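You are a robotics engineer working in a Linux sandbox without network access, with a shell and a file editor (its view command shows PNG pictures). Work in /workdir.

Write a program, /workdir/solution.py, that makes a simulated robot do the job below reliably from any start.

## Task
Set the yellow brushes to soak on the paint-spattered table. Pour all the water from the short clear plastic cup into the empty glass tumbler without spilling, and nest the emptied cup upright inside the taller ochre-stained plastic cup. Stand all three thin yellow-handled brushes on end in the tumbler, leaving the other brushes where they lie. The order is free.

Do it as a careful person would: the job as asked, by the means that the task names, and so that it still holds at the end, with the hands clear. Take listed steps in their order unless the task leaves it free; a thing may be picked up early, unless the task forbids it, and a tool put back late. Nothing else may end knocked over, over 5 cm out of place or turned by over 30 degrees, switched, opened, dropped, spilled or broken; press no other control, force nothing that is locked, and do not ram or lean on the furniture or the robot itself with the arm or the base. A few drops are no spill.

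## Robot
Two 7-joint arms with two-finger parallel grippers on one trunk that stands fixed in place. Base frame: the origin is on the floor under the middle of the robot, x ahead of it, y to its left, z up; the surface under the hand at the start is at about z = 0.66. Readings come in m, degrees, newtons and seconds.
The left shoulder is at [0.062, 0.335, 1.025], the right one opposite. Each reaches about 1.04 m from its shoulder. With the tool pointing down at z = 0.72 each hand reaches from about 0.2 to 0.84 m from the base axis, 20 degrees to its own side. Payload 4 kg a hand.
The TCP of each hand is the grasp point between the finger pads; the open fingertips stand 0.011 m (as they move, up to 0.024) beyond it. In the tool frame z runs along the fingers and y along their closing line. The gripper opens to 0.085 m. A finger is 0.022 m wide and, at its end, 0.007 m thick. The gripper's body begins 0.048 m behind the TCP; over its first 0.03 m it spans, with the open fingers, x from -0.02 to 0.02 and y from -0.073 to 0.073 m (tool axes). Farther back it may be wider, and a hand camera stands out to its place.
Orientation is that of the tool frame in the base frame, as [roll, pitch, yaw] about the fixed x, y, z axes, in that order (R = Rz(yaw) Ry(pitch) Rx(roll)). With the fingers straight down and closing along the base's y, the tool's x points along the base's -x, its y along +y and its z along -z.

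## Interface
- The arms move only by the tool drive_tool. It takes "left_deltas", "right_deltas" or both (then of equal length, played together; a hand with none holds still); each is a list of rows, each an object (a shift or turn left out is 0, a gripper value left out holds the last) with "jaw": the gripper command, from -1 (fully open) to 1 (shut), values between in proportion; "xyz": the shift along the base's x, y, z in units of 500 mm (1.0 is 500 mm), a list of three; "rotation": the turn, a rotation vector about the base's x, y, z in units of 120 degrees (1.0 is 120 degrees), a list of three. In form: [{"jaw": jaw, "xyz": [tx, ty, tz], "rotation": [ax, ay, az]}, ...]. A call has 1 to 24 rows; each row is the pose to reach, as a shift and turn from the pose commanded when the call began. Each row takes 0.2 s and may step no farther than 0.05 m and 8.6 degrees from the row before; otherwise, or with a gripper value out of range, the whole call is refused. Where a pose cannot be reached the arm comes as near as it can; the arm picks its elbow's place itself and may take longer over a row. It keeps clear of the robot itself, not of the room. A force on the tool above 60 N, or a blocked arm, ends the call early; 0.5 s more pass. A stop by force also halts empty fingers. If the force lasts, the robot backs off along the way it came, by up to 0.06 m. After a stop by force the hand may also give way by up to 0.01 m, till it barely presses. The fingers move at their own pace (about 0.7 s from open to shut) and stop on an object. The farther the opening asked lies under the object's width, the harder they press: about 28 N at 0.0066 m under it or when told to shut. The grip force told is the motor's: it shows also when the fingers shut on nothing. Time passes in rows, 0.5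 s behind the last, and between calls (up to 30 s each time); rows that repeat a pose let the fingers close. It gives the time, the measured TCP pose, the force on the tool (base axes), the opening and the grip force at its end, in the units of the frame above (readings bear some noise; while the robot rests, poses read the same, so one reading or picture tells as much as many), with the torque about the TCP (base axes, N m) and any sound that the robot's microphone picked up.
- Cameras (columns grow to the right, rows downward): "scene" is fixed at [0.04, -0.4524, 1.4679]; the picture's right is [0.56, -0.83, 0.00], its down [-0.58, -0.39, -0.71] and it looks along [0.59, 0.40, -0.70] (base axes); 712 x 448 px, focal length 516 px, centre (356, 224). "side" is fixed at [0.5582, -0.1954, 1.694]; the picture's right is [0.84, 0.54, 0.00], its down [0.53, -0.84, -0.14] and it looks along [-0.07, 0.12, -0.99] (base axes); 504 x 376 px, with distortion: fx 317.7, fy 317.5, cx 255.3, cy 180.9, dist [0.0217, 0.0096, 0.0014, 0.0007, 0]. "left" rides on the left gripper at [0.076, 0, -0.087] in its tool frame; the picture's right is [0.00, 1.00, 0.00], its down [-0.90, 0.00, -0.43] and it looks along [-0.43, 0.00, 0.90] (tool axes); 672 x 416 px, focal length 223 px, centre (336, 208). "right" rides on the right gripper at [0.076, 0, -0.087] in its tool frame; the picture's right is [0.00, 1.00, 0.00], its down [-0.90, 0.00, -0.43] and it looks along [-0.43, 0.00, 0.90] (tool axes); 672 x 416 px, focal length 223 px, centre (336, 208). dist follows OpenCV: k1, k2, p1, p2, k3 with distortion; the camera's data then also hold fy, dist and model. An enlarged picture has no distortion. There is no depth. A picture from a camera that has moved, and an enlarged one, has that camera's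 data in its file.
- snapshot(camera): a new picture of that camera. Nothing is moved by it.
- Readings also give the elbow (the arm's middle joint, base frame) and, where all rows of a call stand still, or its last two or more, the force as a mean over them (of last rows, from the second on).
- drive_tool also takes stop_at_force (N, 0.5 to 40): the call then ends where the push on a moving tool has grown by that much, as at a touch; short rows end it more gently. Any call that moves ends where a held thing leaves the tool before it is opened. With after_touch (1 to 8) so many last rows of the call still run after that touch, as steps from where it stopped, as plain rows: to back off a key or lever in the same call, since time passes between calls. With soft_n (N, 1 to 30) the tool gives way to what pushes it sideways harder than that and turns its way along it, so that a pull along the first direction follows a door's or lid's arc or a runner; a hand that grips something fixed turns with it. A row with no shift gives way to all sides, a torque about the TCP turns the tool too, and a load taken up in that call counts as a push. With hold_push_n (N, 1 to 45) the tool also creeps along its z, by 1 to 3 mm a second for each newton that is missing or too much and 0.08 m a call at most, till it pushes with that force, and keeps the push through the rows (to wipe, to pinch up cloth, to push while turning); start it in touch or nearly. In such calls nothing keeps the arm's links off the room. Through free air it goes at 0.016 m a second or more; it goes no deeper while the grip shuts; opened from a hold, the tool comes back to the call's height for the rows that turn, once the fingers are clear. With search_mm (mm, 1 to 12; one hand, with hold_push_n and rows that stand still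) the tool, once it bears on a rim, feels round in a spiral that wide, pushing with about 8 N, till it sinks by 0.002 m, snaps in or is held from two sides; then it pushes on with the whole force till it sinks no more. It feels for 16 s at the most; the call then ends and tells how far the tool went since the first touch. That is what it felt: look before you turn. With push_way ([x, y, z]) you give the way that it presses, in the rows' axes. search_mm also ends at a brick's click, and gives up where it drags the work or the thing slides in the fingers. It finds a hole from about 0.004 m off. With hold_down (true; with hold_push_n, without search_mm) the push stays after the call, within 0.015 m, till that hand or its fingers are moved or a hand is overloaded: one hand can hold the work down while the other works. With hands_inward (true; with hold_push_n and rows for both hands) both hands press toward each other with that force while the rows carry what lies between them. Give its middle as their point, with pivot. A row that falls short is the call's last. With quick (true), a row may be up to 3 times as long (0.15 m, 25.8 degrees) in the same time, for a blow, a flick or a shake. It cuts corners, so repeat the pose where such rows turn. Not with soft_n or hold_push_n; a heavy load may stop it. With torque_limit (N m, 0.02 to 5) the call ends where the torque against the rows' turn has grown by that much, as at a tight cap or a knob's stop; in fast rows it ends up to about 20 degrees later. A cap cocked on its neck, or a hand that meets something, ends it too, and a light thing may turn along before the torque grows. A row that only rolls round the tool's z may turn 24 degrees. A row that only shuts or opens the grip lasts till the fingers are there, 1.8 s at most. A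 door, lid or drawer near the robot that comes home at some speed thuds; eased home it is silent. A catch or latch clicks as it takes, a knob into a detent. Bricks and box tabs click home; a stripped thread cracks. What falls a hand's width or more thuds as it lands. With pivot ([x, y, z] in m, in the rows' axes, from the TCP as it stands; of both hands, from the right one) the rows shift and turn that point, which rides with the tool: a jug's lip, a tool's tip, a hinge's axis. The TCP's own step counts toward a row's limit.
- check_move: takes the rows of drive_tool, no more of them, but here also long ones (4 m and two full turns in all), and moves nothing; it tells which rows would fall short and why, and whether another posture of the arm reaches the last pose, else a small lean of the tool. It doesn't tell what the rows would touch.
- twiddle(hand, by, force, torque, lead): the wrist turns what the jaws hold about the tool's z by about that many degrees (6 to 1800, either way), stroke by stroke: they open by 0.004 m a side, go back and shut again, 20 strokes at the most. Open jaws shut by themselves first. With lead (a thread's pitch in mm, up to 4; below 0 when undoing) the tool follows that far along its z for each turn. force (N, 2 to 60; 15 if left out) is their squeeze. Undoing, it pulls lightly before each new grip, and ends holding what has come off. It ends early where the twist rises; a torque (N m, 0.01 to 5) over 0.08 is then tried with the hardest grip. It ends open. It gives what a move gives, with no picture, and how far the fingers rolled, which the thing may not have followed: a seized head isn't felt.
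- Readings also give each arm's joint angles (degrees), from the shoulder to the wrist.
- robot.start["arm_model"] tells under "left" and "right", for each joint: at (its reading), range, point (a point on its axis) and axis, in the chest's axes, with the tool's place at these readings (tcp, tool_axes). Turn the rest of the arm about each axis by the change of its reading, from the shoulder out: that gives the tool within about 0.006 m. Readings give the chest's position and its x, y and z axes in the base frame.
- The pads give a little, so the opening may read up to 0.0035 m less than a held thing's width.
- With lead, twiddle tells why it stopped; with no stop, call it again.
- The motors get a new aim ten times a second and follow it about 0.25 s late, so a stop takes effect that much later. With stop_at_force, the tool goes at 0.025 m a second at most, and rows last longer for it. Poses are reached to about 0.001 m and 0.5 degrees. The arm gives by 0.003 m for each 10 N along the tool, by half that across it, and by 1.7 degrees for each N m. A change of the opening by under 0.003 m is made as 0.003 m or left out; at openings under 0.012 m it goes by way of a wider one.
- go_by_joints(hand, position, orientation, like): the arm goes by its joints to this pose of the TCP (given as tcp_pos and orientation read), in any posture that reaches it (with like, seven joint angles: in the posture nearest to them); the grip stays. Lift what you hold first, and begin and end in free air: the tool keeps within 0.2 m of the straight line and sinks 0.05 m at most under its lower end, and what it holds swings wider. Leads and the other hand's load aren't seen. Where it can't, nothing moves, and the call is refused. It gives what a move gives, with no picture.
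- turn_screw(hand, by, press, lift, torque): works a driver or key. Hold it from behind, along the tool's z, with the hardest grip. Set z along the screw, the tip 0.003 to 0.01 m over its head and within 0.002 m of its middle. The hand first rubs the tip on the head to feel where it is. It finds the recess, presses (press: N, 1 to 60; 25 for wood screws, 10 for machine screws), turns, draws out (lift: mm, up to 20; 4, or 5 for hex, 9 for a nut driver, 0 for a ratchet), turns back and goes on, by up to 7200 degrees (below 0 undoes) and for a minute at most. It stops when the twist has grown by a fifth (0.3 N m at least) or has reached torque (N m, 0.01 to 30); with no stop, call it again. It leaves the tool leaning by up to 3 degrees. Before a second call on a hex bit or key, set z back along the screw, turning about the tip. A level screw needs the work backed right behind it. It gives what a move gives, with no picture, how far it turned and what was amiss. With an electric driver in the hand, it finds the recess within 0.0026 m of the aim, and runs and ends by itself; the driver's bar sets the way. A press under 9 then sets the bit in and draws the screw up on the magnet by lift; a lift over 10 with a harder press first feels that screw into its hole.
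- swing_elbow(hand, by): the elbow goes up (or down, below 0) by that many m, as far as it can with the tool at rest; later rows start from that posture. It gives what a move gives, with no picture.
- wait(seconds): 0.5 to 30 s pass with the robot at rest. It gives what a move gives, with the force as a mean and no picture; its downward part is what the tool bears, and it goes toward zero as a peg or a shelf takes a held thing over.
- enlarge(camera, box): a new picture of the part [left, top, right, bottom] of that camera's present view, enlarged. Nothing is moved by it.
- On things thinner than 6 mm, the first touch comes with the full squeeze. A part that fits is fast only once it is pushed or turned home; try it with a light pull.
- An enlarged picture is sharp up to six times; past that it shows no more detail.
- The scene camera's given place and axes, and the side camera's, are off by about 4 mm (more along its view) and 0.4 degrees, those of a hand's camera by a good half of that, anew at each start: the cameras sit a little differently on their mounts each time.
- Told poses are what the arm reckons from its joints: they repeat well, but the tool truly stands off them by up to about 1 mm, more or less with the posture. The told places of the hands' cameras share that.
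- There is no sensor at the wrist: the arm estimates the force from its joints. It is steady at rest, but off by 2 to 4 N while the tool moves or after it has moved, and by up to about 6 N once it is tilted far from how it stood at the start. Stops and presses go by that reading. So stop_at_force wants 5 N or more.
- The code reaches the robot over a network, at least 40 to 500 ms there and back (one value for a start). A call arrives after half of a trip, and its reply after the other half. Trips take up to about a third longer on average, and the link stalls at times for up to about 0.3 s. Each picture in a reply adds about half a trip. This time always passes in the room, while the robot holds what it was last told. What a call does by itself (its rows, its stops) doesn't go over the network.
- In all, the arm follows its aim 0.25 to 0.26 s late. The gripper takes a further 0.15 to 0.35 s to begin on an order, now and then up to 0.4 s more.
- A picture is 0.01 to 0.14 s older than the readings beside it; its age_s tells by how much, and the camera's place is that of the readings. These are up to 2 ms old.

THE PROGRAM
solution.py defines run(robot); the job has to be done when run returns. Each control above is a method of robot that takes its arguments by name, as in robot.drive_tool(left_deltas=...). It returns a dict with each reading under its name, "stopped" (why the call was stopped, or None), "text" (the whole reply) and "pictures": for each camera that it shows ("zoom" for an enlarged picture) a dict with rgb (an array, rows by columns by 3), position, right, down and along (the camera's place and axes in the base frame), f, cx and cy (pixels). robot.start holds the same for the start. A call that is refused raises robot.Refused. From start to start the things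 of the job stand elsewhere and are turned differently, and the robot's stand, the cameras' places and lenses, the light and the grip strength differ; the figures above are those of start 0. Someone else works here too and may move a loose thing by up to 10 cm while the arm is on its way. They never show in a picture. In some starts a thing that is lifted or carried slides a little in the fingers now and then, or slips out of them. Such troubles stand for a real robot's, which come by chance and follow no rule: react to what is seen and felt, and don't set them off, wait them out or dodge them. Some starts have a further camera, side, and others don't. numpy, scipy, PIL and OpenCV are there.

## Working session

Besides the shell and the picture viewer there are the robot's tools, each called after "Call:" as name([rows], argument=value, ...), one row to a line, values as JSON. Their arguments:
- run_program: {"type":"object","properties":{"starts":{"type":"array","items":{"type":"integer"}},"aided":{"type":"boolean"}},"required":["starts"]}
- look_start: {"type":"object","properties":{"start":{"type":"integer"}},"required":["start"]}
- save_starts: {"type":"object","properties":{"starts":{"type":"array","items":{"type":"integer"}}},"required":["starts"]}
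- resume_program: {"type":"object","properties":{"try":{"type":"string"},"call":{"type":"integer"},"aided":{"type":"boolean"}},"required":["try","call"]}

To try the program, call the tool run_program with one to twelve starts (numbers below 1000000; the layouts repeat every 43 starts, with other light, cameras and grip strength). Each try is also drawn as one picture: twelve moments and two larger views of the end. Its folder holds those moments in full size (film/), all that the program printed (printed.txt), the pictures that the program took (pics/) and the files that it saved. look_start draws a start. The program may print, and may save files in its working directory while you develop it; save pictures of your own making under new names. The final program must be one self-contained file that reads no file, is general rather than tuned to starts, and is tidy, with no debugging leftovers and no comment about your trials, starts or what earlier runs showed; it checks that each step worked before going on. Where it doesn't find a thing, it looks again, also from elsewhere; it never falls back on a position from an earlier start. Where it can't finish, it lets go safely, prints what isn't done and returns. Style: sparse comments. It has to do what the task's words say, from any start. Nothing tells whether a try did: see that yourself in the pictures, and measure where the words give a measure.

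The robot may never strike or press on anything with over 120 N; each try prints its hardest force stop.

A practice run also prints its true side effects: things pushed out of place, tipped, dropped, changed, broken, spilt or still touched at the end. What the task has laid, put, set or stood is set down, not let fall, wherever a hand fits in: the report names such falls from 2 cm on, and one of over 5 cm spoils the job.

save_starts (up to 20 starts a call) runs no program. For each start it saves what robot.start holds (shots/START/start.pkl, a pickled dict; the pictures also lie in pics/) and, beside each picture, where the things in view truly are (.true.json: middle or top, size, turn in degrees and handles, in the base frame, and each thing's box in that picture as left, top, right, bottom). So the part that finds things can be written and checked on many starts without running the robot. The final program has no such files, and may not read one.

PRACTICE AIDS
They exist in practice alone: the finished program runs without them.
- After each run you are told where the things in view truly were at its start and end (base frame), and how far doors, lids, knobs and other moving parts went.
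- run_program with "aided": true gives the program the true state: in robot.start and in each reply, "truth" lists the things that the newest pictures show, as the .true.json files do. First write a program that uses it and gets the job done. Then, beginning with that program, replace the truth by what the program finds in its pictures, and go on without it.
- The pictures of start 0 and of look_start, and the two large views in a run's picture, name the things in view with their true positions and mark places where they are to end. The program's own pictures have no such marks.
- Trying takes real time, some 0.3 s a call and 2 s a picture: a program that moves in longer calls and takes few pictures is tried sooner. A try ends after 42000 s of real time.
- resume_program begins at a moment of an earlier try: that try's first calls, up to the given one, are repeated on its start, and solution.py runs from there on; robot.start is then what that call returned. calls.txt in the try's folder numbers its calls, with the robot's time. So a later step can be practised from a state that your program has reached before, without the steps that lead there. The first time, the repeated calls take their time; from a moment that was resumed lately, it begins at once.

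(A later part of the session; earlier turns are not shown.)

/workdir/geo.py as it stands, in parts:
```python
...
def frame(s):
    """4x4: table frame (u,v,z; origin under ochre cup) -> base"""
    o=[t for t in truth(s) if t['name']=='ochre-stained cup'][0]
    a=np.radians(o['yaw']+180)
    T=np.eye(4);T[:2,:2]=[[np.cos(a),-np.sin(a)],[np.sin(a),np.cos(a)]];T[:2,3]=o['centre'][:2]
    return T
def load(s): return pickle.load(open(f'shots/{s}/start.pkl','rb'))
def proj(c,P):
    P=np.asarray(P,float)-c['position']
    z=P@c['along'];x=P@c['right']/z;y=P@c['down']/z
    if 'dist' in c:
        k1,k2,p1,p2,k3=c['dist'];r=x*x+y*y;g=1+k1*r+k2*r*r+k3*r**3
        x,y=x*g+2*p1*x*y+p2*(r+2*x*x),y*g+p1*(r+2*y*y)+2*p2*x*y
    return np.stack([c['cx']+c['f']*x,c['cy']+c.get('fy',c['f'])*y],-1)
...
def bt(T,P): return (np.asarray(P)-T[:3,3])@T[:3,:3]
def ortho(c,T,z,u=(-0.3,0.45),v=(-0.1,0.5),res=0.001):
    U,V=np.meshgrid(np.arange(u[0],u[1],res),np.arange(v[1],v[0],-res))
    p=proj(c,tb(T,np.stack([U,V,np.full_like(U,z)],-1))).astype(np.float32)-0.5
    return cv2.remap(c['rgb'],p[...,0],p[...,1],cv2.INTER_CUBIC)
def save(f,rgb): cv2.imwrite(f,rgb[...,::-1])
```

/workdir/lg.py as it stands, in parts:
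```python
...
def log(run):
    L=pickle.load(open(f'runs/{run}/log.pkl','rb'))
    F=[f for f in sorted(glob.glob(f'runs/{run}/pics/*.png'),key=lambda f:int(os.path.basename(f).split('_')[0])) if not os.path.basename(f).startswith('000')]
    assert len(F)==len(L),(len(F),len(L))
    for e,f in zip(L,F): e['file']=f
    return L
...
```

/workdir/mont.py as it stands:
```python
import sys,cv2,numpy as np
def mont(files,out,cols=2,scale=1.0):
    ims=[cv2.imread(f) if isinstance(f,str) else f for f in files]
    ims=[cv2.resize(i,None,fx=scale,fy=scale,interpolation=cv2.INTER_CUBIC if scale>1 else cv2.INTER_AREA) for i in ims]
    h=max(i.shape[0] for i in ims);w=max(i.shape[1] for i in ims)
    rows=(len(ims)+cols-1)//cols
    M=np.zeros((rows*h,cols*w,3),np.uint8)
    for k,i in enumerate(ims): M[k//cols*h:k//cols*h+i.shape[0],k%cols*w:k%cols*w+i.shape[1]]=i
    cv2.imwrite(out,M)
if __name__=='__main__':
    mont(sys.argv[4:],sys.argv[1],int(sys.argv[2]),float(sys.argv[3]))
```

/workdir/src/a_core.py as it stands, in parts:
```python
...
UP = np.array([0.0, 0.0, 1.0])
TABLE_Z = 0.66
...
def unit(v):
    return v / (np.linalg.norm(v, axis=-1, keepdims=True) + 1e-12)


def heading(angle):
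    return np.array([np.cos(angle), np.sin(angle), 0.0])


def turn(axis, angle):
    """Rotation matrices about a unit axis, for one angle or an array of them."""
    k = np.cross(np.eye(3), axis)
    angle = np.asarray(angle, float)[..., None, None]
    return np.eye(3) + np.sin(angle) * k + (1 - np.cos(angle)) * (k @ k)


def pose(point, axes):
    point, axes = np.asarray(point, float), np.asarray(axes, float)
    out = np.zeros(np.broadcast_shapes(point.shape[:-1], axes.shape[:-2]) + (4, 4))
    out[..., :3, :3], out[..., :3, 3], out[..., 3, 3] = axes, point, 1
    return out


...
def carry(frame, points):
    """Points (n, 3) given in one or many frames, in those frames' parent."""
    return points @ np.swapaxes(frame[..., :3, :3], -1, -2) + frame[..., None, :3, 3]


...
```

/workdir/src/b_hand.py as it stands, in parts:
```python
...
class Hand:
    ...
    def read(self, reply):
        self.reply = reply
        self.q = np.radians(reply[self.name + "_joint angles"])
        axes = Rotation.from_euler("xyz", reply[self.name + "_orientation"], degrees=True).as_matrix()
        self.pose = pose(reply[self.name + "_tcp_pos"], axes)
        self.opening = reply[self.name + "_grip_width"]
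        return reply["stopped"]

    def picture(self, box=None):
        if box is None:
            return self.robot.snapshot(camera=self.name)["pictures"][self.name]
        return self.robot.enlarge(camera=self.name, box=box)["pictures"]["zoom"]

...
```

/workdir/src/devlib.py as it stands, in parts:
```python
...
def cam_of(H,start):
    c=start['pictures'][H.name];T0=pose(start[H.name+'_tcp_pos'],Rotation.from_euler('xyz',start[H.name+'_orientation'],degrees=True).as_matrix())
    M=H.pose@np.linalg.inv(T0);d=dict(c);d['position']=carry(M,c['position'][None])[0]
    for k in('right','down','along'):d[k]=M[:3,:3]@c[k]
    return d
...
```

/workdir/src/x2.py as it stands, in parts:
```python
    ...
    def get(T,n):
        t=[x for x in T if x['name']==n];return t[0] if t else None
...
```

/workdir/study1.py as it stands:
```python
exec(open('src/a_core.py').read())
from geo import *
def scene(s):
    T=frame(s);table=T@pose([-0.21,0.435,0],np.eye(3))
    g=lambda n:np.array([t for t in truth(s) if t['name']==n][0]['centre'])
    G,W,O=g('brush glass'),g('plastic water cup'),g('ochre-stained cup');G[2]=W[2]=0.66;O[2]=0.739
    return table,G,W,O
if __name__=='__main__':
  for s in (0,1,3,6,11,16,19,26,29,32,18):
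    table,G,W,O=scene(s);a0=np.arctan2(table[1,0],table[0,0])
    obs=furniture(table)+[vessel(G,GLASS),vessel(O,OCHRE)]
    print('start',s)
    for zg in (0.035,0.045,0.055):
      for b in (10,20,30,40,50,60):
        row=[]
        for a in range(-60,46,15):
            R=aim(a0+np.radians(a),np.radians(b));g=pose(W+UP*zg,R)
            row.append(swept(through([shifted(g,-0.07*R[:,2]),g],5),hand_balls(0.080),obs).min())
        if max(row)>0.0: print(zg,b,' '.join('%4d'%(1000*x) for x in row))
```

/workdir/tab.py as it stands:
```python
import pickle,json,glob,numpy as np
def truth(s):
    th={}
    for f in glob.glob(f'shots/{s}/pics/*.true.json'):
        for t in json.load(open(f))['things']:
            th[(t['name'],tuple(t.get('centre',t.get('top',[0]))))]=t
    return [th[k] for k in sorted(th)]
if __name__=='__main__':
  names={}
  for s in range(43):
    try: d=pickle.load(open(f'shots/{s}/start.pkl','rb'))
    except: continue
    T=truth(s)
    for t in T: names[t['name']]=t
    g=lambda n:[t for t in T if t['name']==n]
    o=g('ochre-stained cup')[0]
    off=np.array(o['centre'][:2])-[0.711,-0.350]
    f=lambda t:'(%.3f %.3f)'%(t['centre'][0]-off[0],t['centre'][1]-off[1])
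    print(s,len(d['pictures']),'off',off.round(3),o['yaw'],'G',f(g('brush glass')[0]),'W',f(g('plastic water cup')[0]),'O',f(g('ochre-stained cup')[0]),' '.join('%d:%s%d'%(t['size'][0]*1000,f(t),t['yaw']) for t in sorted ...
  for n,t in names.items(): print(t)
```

```bash
cd /workdir && python3 - <<'E'
from lg import *
import glob
for r in sorted(glob.glob('runs/011_*')):
    r=r[5:];last={}
    if r.endswith('start8'):continue
    for e in log(r):
        for t in e['truth']:
            if t['name'] in('plastic water cup','paint rag') or 'size' not in t or (t['name']=='fine brush' and t['size'][0] in(0.26,0.193,0.168)):continue
            k=(t['name'],tuple(t['size']))
            c=np.array(t['centre'])
            if k in last and 0.0016<np.linalg.norm(c-last[k][0])<0.03: print(r,k,last[k][1],e['tag'],(c-last[k][0]).round(3))
            last[k]=(c,e['tag'])
from geo import *
T=frame(12)
for t in log('011_start12')[0]['truth']+truth(12):
    if t['name'] in('picture card','wicker basket') or (t['name']=='fine brush' and t['centre'][2]>0.8): print(t['name'],(bt(T,t['centre'])+[0.21,-0.435,0]).round(3),t['size'],t['yaw']+135,t['foot_top_z'])
E
```

```text
011_start12 ('fine brush', (0.224, 0.006, 0.006)) back prenest [ 0.004 -0.004  0.   ]
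011_start12 ('picture card', (0.232, 0.16, 0.001)) back prenest [ 0.002 -0.003  0.   ]
011_start12 ('fine brush', (0.214, 0.006, 0.006)) back babove [0.004 0.    0.   ]
011_start28 ('ochre-stained cup', (0.084, 0.084, 0.113)) above in [0.004 0.01  0.   ]
011_start28 ('fine brush', (0.224, 0.006, 0.006)) above in [0.    0.002 0.   ]
011_start28 ('picture card', (0.232, 0.16, 0.001)) above in [0.    0.002 0.   ]
011_start28 ('fine brush', (0.214, 0.006, 0.006)) above in [0.    0.003 0.   ]
011_start3 ('ochre-stained cup', (0.084, 0.084, 0.113)) above in [-0.001 -0.006  0.   ]
fine brush [ 0.329 -0.364  0.849] [0.224, 0.006, 0.006] 167.0 [0.845, 0.852]
picture card [ 0.374 -0.373  0.845] [0.232, 0.16, 0.001] 0.0 [0.844, 0.846]
```

```bash
cd /workdir && cat > t1.py <<'E'
from geo import *
from scipy import ndimage
I=np.eye(4);rows=[]
for s in (0,5,11,21,26,32):
    d=load(s);ims=[];N=[]
    for k in('left','right'):
        c=dict(d['pictures'][k]);o=ortho(c,I,0.66,(0.1,1.0),(-0.6,0.6),0.002);o=cv2.resize(o,None,fx=.5,fy=.5,interpolation=cv2.INTER_AREA);ims.append(o)
        g=np.log(o.astype(np.float32).mean(2)+10);g=cv2.GaussianBlur(g,(0,0),0.8)-cv2.GaussianBlur(g,(0,0),3);N.append(g)
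    b=lambda x:cv2.GaussianBlur(x,(0,0),3.5)
    best=max(((dx,dy) for dx in range(-3,4) for dy in range(-3,4)),key=lambda t:(N[0]*np.roll(N[1],t,(0,1))).sum())
    B=np.roll(N[1],best,(0,1));ncc=b(N[0]*B)/np.sqrt((b(N[0]**2)+3e-4)*(b(B**2)+3e-4));print(s,best)
    ims.append(np.repeat((np.clip(ncc,0,1)*255).astype(np.uint8)[...,None],3,2))
    rows.append(np.hstack(ims))
save('v/a.png',np.vstack([np.hstack(rows[i:i+2]) for i in(0,2,4)]))
E
python3 t1.py
```

```text
0 (1, 0)
5 (-1, 0)
11 (1, 0)
21 (-1, 1)
26 (0, -1)
32 (1, -1)
```

View /workdir/v/a.png

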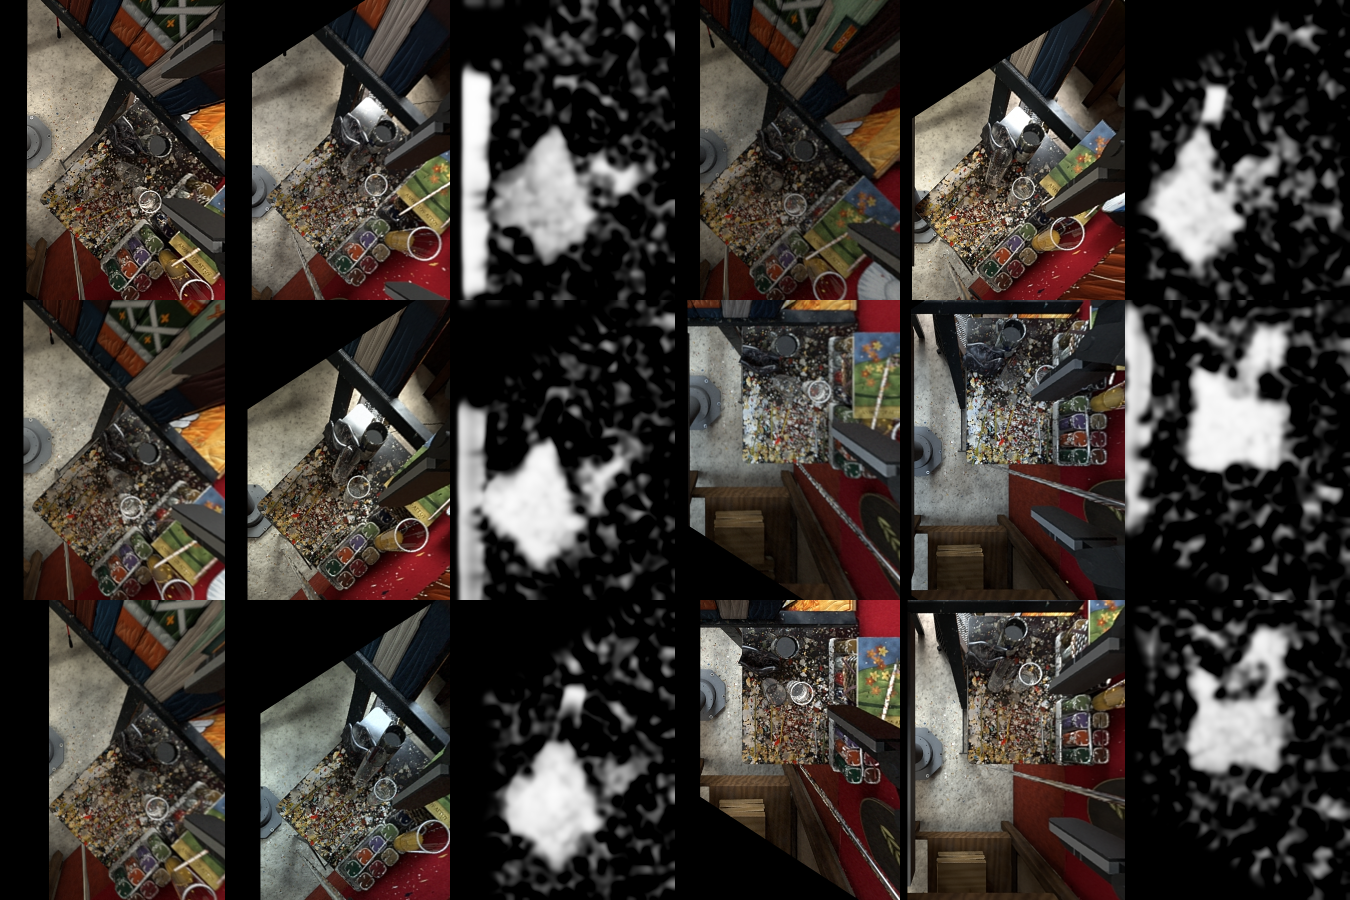

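```bash
cd /workdir && cat > src/d_view.py <<'E'


# ---------------------------------------------------------------- pictures

class View:
    """A picture and its camera."""

    def __init__(self, picture):
        self.rgb = np.asarray(picture["rgb"], np.float32)
        self.grey = np.log(self.rgb.mean(2) + 12)
        axes = np.array([picture[name] for name in ("right", "down", "along")]).T
        self.frame = pose(picture["position"], axes)
        self.eye = self.frame[:3, 3]
        self.focal, self.centre = picture["f"], np.array([picture["cx"], picture["cy"]])

    def pixels(self, points):
        local = (points - self.eye) @ self.frame[:3, :3]
        return self.centre + self.focal * local[..., :2] / np.maximum(local[..., 2:], 1e-3)

    def sees(self, points):
        pixels = self.pixels(points)
        return ((pixels > 0) & (pixels < self.grey.shape[::-1])).all(-1)

    def sample(self, image, points):
        """The image's values where the points appear. Past its border the border's values go on."""
        pixels = (self.pixels(points) - 0.5).astype(np.float32).reshape(-1, points.shape[-2], 2)
        values = np.concatenate([cv2.remap(image, part, None, cv2.INTER_LINEAR, borderMode=cv2.BORDER_REPLICATE)
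                                 for part in np.array_split(pixels, len(pixels) // 30000 + 1)])
        return values.reshape(points.shape[:-1] + image.shape[2:])

    def scale(self, point):
        """Pixels to a metre at that point."""
        return self.focal / max((point - self.eye) @ self.frame[:3, 2], 0.02)


def blur(image, sigma):
    return cv2.GaussianBlur(image, (0, 0), max(sigma, 0.1))


def grid(frame, xs, ys, z):
    """Points (len(xs), len(ys), 3) of a level patch in that frame."""
    return carry(frame, np.stack(np.broadcast_arrays(xs[:, None], ys, z), -1))


def peak(values):
    return np.unravel_index(np.argmax(values), values.shape)


def level(point, angle):
    return pose([point[0], point[1], 0], turn(UP, angle))


def find_table(views):
    """Frame at the table's free corner. The top is where two views agree at its height."""
    cell = 0.004
    xs, ys = np.arange(0.05, 1.05, cell), np.arange(-0.7, 0.7, cell)
    points = grid(np.eye(4), xs, ys, TABLE_Z)
    flats = [view.sample(blur(view.grey, 0.6), points) for view in views]
    a, b = [(blur(flat, 0.8) - blur(flat, 3)) * view.sees(points) for flat, view in zip(flats, views)]
    b = max((np.roll(b, by, (0, 1)) for by in itertools.product(range(-2, 3), repeat=2)), key=lambda c: (a * c).sum())
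    agree = blur(a * b, 2.5) / np.sqrt((blur(a * a, 2.5) + 3e-4) * (blur(b * b, 2.5) + 3e-4)) - 0.35
    near = np.arange(-90, 91) * cell
    best = (-np.inf, None)
    for angle in np.radians(range(-45, 180, 3)):
        x, y = np.moveaxis(grid(level((0, 0), -angle), near, near, 0), -1, 0)[:2]
        inside, round_it = [(x > -m) & (x < 0.22) & (y < m) & (y > -0.28) for m in (0, 0.05)]
        fit = cv2.filter2D(agree, -1, (2.0 * inside - round_it) / inside.sum(), borderType=cv2.BORDER_CONSTANT)
        fit[-unit(points[..., :2]) @ heading(angle + np.pi / 2)[:2] < 0.77] = -1
        best = max(best, (fit.max(), level(points[peak(fit)], angle)), key=lambda b: b[0])
    return trim_table(views, best[1]) if best[0] > 0.2 else None


def trim_table(views, table):
    """Moves the frame to where the spatter ends along the two free edges."""
    across, along = np.arange(-0.04, 0.0405, 0.001), np.arange(0.015, 0.26, 0.002)
    step = np.r_[np.ones(12), 0, -np.ones(12)]
    fits = []
    for angle in np.radians(np.arange(-7, 7.1, 0.25)):
        frame = table @ level((0, 0), angle)
        ends = []
        for edge in (grid(frame, along, across, TABLE_Z), np.swapaxes(grid(frame, -across, -along, TABLE_Z), 0, 1)):
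            busy = sum(np.minimum(np.abs(np.diff(view.sample(view.grey, edge), axis=0)), 0.15).mean(0) for view in views)
            ends.append(np.correlate(busy, step))
        front, side = (across[12 + np.argmax(end)] for end in ends)
        fits.append((sum(end.max() for end in ends), frame @ level((-side, front), 0)))
    return max(fits, key=lambda fit: fit[0])[1]
E
cat > ev.py <<'E'
import numpy as np,glob,time,sys,os
for f in os.environ.get('SRC','a_core c_plan d_view e_find').split():
    if os.path.exists(f'src/{f}.py'):exec(open(f'src/{f}.py').read())
import geo,lg
from study1 import scene
E
cat > t2.py <<'E'
from ev import *
for s in range(33):
    d=geo.load(s);t=time.time();V=[View(d['pictures'][k]) for k in('left','right')]
    T=find_table(V);E=np.linalg.inv(scene(s)[0])@T
    print(s,(E[:2,3]*1000).round(),np.degrees(np.arctan2(E[1,0],E[0,0])).round(2),'at ochre',((carry(E,np.array([[.21,-.435,0]]))[0]-[.21,-.435,0])[:2]*1000).round(),'%.1fs'%(time.time()-t),end=' | ' if s%2==0 else '\n')
E
python3 t2.py
```

```text
0 [-9. -5.] 2.0 at ochre [6. 3.] 0.8s | 1 [-1. -3.] -0.0 at ochre [-1. -3.] 0.8s
2 [1. 1.] -0.25 at ochre [-1. -0.] 0.8s | 3 [1. 2.] -0.0 at ochre [1. 2.] 0.8s
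4 [-2. -7.] 1.25 at ochre [ 8. -3.] 0.8s | 5 [-4. -5.] 1.0 at ochre [ 4. -1.] 0.8s
6 [ -86. -160.] 27.5 at ochre [ 91. -14.] 0.8s | 7 [-12.  -6.] 2.5 at ochre [7. 4.] 0.8s
8 [ 3. -5.] 0.5 at ochre [ 7. -3.] 0.8s | 9 [-2. -6.] 0.25 at ochre [-0. -5.] 0.8s
10 [47. 24.] -17.0 at ochre [-89. -18.] 0.7s | 11 [-1. -1.] 0.75 at ochre [5. 2.] 0.7s
12 [98.  1.] -0.25 at ochre [96. -0.] 0.8s | 13 [-3. -7.] 2.25 at ochre [13.  2.] 0.8s
14 [68. 10.] -5.0 at ochre [29. -7.] 0.8s | 15 [-4. -8.] 0.75 at ochre [ 2. -5.] 0.8s
16 [-5. -6.] 0.5 at ochre [-1. -5.] 0.8s | 17 [-30. -15.] 8.0 at ochre [29. 18.] 0.8s
18 [-3. -4.] 1.25 at ochre [7. 1.] 0.8s | 19 [-1.  0.] -0.25 at ochre [-3. -1.] 0.8s
20 [-10.  -7.] 3.5 at ochre [16.  7.] 0.8s | 21 [ 1. -1.] -0.0 at ochre [ 1. -1.] 0.8s
22 [-17. -15.] 5.0 at ochre [20.  5.] 0.9s | 23 [-1. -1.] 0.0 at ochre [-1. -1.] 0.8s
24 [3. 1.] -0.75 at ochre [-3. -2.] 0.9s | 25 [ -80. -168.] 30.0 at ochre [109.  -5.] 0.8s
26 [ -9. -10.] 3.0 at ochre [13.  2.] 0.8s | 27 [-3. -3.] -0.25 at ochre [-5. -3.] 0.9s
28 [-4. -5.] 1.75 at ochre [9. 1.] 0.8s | 29 [ -2. -34.] -0.25 at ochre [ -4. -34.] 0.8s
30 [-2. -1.] -0.0 at ochre [-2. -1.] 0.8s | 31 [ -9. -11.] 2.25 at ochre [ 8. -2.] 0.8s
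32 [-2. -5.] 0.25 at ochre [-0. -4.] 0.8s | 
```

```bash
cd /workdir && sed -i 's/for s in (0,5,11,21,26,32)/for s in (6,10,12,14,25,29)/' t1.py && python3 t1.py
```

```text
6 (-1, 1)
10 (0, 1)
12 (-2, -2)
14 (0, 0)
25 (-1, 0)
29 (1, 0)
```

View /workdir/v/a.png

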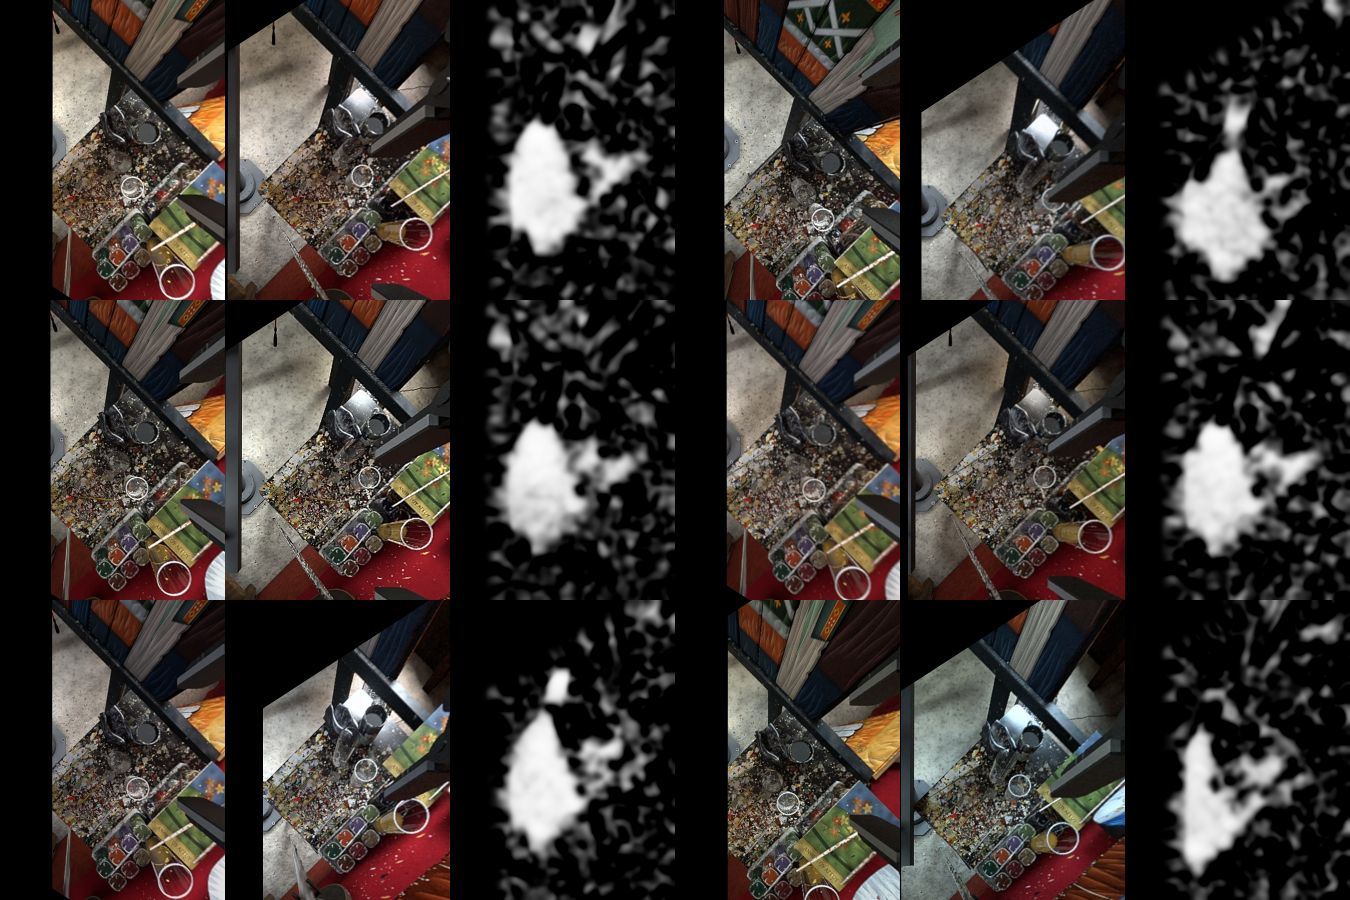

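```bash
cd /workdir && python3 - <<'E'
s=open('src/d_view.py').read()
a=s.index("def find_table");b=s.index("def trim_table")
new='''def find_table(views):
    """Rough frame at the table's free corner. The top is spattered, and two views agree at its height."""
    cell = 0.004
    points = grid(np.eye(4), np.arange(0, 1.05, cell), np.arange(-0.7, 0.7, cell), TABLE_Z)
    seen = [ndimage.binary_erosion(view.sees(points), iterations=3) for view in views]
    flats = [view.sample(blur(view.grey, 0.6), points) for view in views]
    a, b = [(blur(flat, 0.8) - blur(flat, 3)) * mask for flat, mask in zip(flats, seen)]
    b = max((np.roll(b, by, (0, 1)) for by in itertools.product(range(-2, 3), repeat=2)), key=lambda c: (a * c).sum())
    agree = blur(a * b, 2.5) / np.sqrt((blur(a * a, 2.5) + 3e-4) * (blur(b * b, 2.5) + 3e-4))
    top = (agree - 0.35) * seen[0] * seen[1]
    for flat, mask in zip(flats, seen):
        busy = np.minimum(*(blur(np.abs(np.gradient(flat, axis=axis)), 1.2) for axis in (0, 1)))
        top += (np.minimum(busy / 0.08, 1) - 0.5) * mask * np.where(seen[0] & seen[1], 0.5, 1.5)
    near = np.arange(-90, 91) * cell
    best = (-np.inf, None)
    for angle in np.radians(range(-45, 180, 2)):
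        x, y = np.moveaxis(grid(level((0, 0), -angle), near, near, 0), -1, 0)[:2]
        inside, round_it = [(x > -m) & (x < 0.24) & (y < m) & (y > -0.3) for m in (0, 0.05)]
        fit = cv2.filter2D(top, -1, (2.0 * inside - round_it) / inside.sum(), borderType=cv2.BORDER_CONSTANT)
        fit[-unit(points[..., :2]) @ heading(angle + np.pi / 2)[:2] < 0.77] = -1
        best = max(best, (fit.max(), level(points[peak(fit)], angle)), key=lambda b: b[0])
    global SC;SC=best[0]
    return best[1] if best[0] > 0.2 else None


'''
open('src/d_view.py','w').write(s[:a]+new+s[b:])
E
cat > t2.py <<'E'
import ev
from ev import *
def err(T,s):
    E=np.linalg.inv(scene(s)[0])@T
    return '%s %.1f'%((E[:2,3]*1000).round(),np.degrees(np.arctan2(E[1,0],E[0,0])))
for s in range(33):
    d=geo.load(s);t=time.time();V=[View(d['pictures'][k]) for k in('left','right')]
    T=find_table(V)
    print(s,err(T,s),'%.2f'%ev.SC,'->',err(trim_table(V,T),s),end=' | ' if s%2==0 else '\n')
E
python3 t2.py
```

```text
0 [-17.   4.] 2.0 1.09 -> [-8. -3.] 0.3 | 1 [-2.  8.] -0.0 1.08 -> [-1. -2.] -0.2
2 [-13.  -4.] 2.0 1.05 -> [ 1. -1.] 0.0 | 3 [-13.   8.] 2.0 1.09 -> [2. 3.] -0.2
4 [-13.  -4.] 2.0 1.07 -> [-1. -6.] 1.0 | 5 [ 4. 10.] -2.0 1.01 -> [-5. -7.] 1.8
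6 [-11.  -1.] 2.0 0.98 -> [-5. -6.] 1.5 | 7 [-11.  10.] -0.0 1.05 -> [-3. -1.] -0.2
8 [-11.  -1.] 2.0 1.01 -> [ 2. -5.] 0.8 | 9 [-16.  -6.] 2.0 1.08 -> [-2. -5.] 0.0
10 [-9.  6.] -0.0 0.96 -> [-3. -3.] -0.0 | 11 [-6. 15.] -0.0 1.08 -> [1. 2.] -0.0
12 [-13.  -4.] 2.0 0.94 -> [ -2. -11.] 0.3 | 13 [-4.  8.] -0.0 1.03 -> [-2. -4.] 0.7
14 [-2.  2.] -0.0 0.97 -> [ 1. -6.] 0.2 | 15 [-11.  -6.] -0.0 0.98 -> [-5. -8.] 1.0
16 [-16.  -6.] 2.0 1.04 -> [-4. -6.] 0.5 | 17 [-13.   8.] 2.0 1.01 -> [1. 1.] 0.0
18 [-8.  8.] -0.0 1.07 -> [-2. -3.] 0.7 | 19 [-6.  9.] -0.0 1.04 -> [-2. -1.] 0.2
20 [-13.   2.] 2.0 1.06 -> [ 2. -1.] 0.0 | 21 [-9.  1.] 1.0 1.13 -> [ 1. -1.] -0.0
22 [1. 6.] -2.0 1.03 -> [-2. -4.] -0.0 | 23 [-13.   2.] 2.0 1.09 -> [-1. -1.] 0.0
24 [ 2. 13.] -0.0 1.04 -> [3. 1.] -0.7 | 25 [4. 2.] -0.0 0.98 -> [ 1. -5.] 0.2
26 [-3. 11.] -2.0 1.02 -> [-4. -4.] 0.5 | 27 [-19.   2.] 2.0 1.09 -> [-4. -3.] 0.3
28 [-17.   1.] 3.0 1.03 -> [-2. -4.] 1.0 | 29 [-8. 10.] -0.0 0.89 -> [-1.  2.] -0.5
30 [-21.   1.] 2.0 1.06 -> [-3. -1.] 0.0 | 31 [-11. -12.] 2.0 0.93 -> [ -9. -10.] 1.8
32 [-5.  1.] -1.0 0.98 -> [-2. -5.] 0.2 | 
```

```bash
cd /workdir && cat > t3.py <<'E'
import ev
from ev import *
def err(T,s):
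    E=np.linalg.inv(scene(s)[0])@T
    return '%s %.1f'%((E[:2,3]*1000).round(),np.degrees(np.arctan2(E[1,0],E[0,0])))
F=[]
for r in sorted(glob.glob('runs/011_*')):
    s=int(r.split('start')[1]);L=lg.log(r[5:]);g=lambda t:View(lg.cam([e for e in L if e['tag']==t][0]))
    T0=scene(s)[0]@level((0.01,-0.008),0.04)
    print(s,[ (t,err(trim_table([g(t)],T0),s)) for t in('sv1','sv1a')])
    F.append([e for e in L if e['tag']=='sv1'][0]['file'])
os.system('python3 mont.py v/a.png 2 0.95 '+' '.join(F[:6]))
E
python3 t3.py
```

```text
10 [('sv1', '[-10.  -8.] 1.5'), ('sv1a', '[14. 18.] -4.7')]
11 [('sv1', '[38. -2.] 2.5'), ('sv1a', '[38. -2.] 2.5')]
12 [('sv1', '[-3.  0.] -0.5'), ('sv1a', '[-2.  0.] -0.7')]
2 [('sv1', '[  3. -36.] -0.7'), ('sv1a', '[  2. -36.] -0.7')]
28 [('sv1', '[-1.  8.] 0.5'), ('sv1a', '[ 0. 11.] -0.2')]
3 [('sv1', '[ 2. -7.] 0.0'), ('sv1a', '[ 3. -7.] -0.2')]
4 [('sv1', '[-0. -7.] 1.0'), ('sv1a', '[ 1. -4.] 0.3')]
5 [('sv1', '[38. -3.] -0.7'), ('sv1a', '[38. -7.] 0.8')]
6 [('sv1', '[-1. -1.] -0.2'), ('sv1a', '[ 0. -1.] -0.5')]
7 [('sv1', '[-1. -0.] 0.5'), ('sv1a', '[-1.  2.] 0.5')]
8 [('sv1', '[  0. -10.] 0.5'), ('sv1a', '[1. 7.] 0.3')]
9 [('sv1', '[-0.  3.] 0.0'), ('sv1a', '[-0.  2.] 0.0')]
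```

View /workdir/v/a.png

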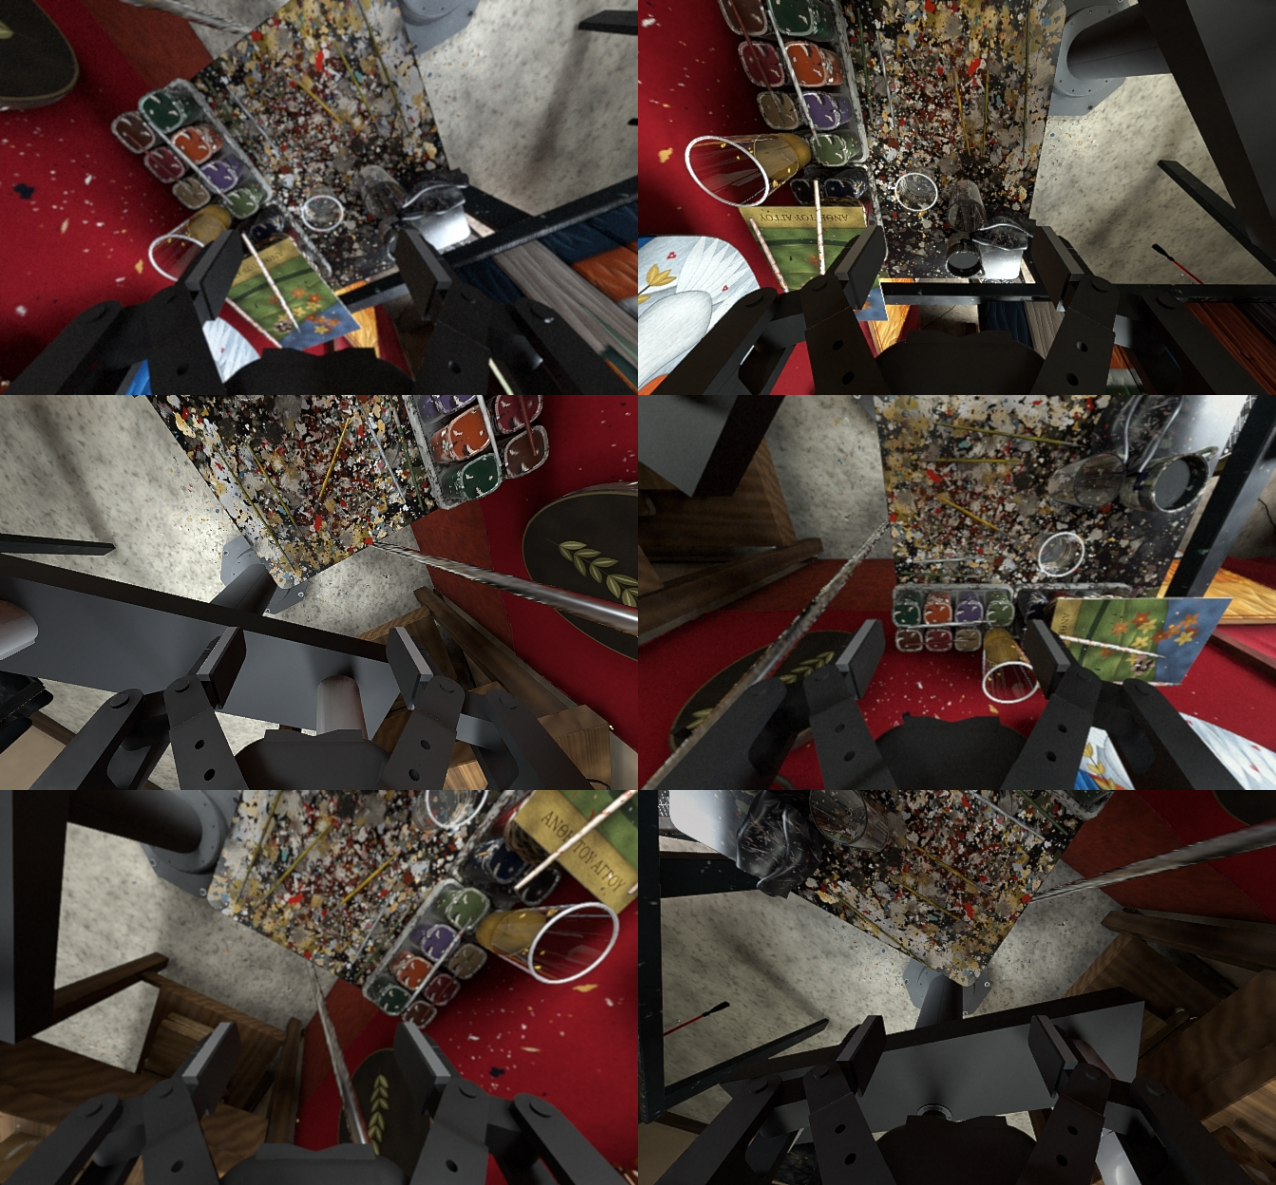

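```bash
cd /workdir && python3 - <<'E'
s=open('src/d_view.py').read()
b=s.index("def trim_table")
new='''def trim_table(views, table):
    """Moves the frame onto the two straight edges at which the spatter ends."""
    across, along = np.arange(-0.045, 0.0455, 0.001), np.arange(0.015, 0.3, 0.001)
    step = np.r_[np.ones(12), np.zeros(3), -np.ones(12)] / 12
    fits = []
    for angle in np.radians(np.arange(-6, 6.1, 0.2)):
        frame = table @ level((0, 0), angle)
        ends = []
        for edge in (grid(frame, along, across, TABLE_Z), np.swapaxes(grid(frame, -across, -along, TABLE_Z), 0, 1)):
            score = 0
            for view in views:
                slopes = np.abs(np.gradient(blur(view.sample(view.grey, edge), 0.7)))
                busy, straight = (np.minimum(slopes, 0.05) * view.sees(edge).all(1)[:, None]).mean(1)
                score = score + np.correlate(busy, step) + (straight - busy)[13:-13]
            ends.append(score)
        front, side = (across[13 + np.argmax(end)] for end in ends)
        fits.append((sum(end.max() for end in ends), frame @ level((-side, front), 0)))
    return max(fits, key=lambda fit: fit[0])[1]
'''
open('src/d_view.py','w').write(s[:b]+new)
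E
sed -i 's/^os.system.*//' t3.py; python3 t3.py; python3 t2.py | sed 's/[0-9]* \[[^]]*\] [-0-9.]* [0-9.]* ->//g'
```

```text
10 [('sv1', '[-9. -5.] 0.9'), ('sv1a', '[-7. -3.] 0.5')]
11 [('sv1', '[42.  0.] 0.1'), ('sv1a', '[42.  1.] -0.3')]
12 [('sv1', '[-4. -1.] -0.1'), ('sv1a', '[-4. -2.] 0.1')]
2 [('sv1', '[ -0. -40.] -0.1'), ('sv1a', '[  1. -40.] -0.3')]
28 [('sv1', '[-2.  2.] 0.1'), ('sv1a', '[-2.  1.] 0.3')]
3 [('sv1', '[ 2. -6.] -0.3'), ('sv1a', '[ 2. -7.] -0.1')]
4 [('sv1', '[-0. -3.] 0.3'), ('sv1a', '[-0. -3.] 0.3')]
5 [('sv1', '[42. -5.] -0.1'), ('sv1a', '[42. -6.] 0.1')]
6 [('sv1', '[-2. -3.] 0.3'), ('sv1a', '[-1. -3.] 0.1')]
7 [('sv1', '[-1. -1.] 0.3'), ('sv1a', '[-1. -1.] 0.3')]
8 [('sv1', '[-1. -4.] 0.3'), ('sv1a', '[-0. -4.] 0.1')]
9 [('sv1', '[-2.  1.] 0.5'), ('sv1a', '[-1.  2.] 0.1')]
 [-2. -1.] -0.2 |  [-1. -2.] 0.2
 [-0. -7.] -0.2 |  [-0. -1.] 0.0
 [ 2. -8.] 0.0 |  [-1. -5.] -0.2
 [-4. -4.] 0.2 |  [-3. -1.] -0.2
 [ 3. -1.] -0.2 |  [-2. -7.] -0.4
 [-3. -2.] 0.0 |  [-0.  3.] -0.4
 [ -2. -11.] 0.2 |  [-2. -2.] 0.0
 [ 1. -5.] -0.2 |  [-3. -7.] 0.0
 [-4. -4.] -0.2 |  [-1.  2.] 0.0
 [-1. -1.] 0.0 |  [-3.  3.] 0.2
 [ 1. -0.] 0.0 |  [-1. -3.] 0.6
 [-5. -7.] 0.2 |  [-1. -1.] 0.2
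 [2. 3.] -0.6 |  [-0. -7.] 0.0
 [-5. -5.] -0.2 |  [-2. -4.] 0.2
 [-2.  1.] 0.0 |  [-3.  1.] -0.2
 [-2. -1.] 0.0 |  [ 1. -8.] 0.2
 [-3. -3.] 0.2 | 
```

```bash
cd /workdir && cat > t4.py <<'E'
from ev import *
rows=[]
for s in (2,5,10,11,28,7):
    L=lg.log(f'011_start{s}');G=scene(s)[1];row=[]
    for tag in('Lg','sv2g','Lbabove','Lprecup'):
        v=View(lg.cam([e for e in L if e['tag']==tag][0]))
        o=v.sample(v.rgb,grid(level(G,0),np.arange(-0.06,0.06,0.0005),np.arange(-0.06,0.06,0.0005),0.76))
        row.append(np.clip(o*1.6,0,255))
        print(s,tag,round(v.scale(G+0.1*UP)),end='; ')
    rows.append(np.vstack(row))
geo.save('v/a.png',np.hstack(rows).astype(np.uint8))
E
python3 t4.py
```

```text
2 Lg 1950; 2 sv2g 1861; 2 Lbabove 883; 2 Lprecup 1687; 5 Lg 1980; 5 sv2g 1946; 5 Lbabove 880; 5 Lprecup 1690; 10 Lg 1973; 10 sv2g 1705; 10 Lbabove 872; 10 Lprecup 1704; 11 Lg 1948; 11 sv2g 1931; 11 Lbabove 877; 11 Lprecup 1705; 28 Lg 1620; 28 sv2g 1861; 28 Lbabove 981; 28 Lprecup 1406; 7 Lg 1987; 7 sv2g 1984; 7 Lbabove 855; 7 Lprecup 1719; 
```

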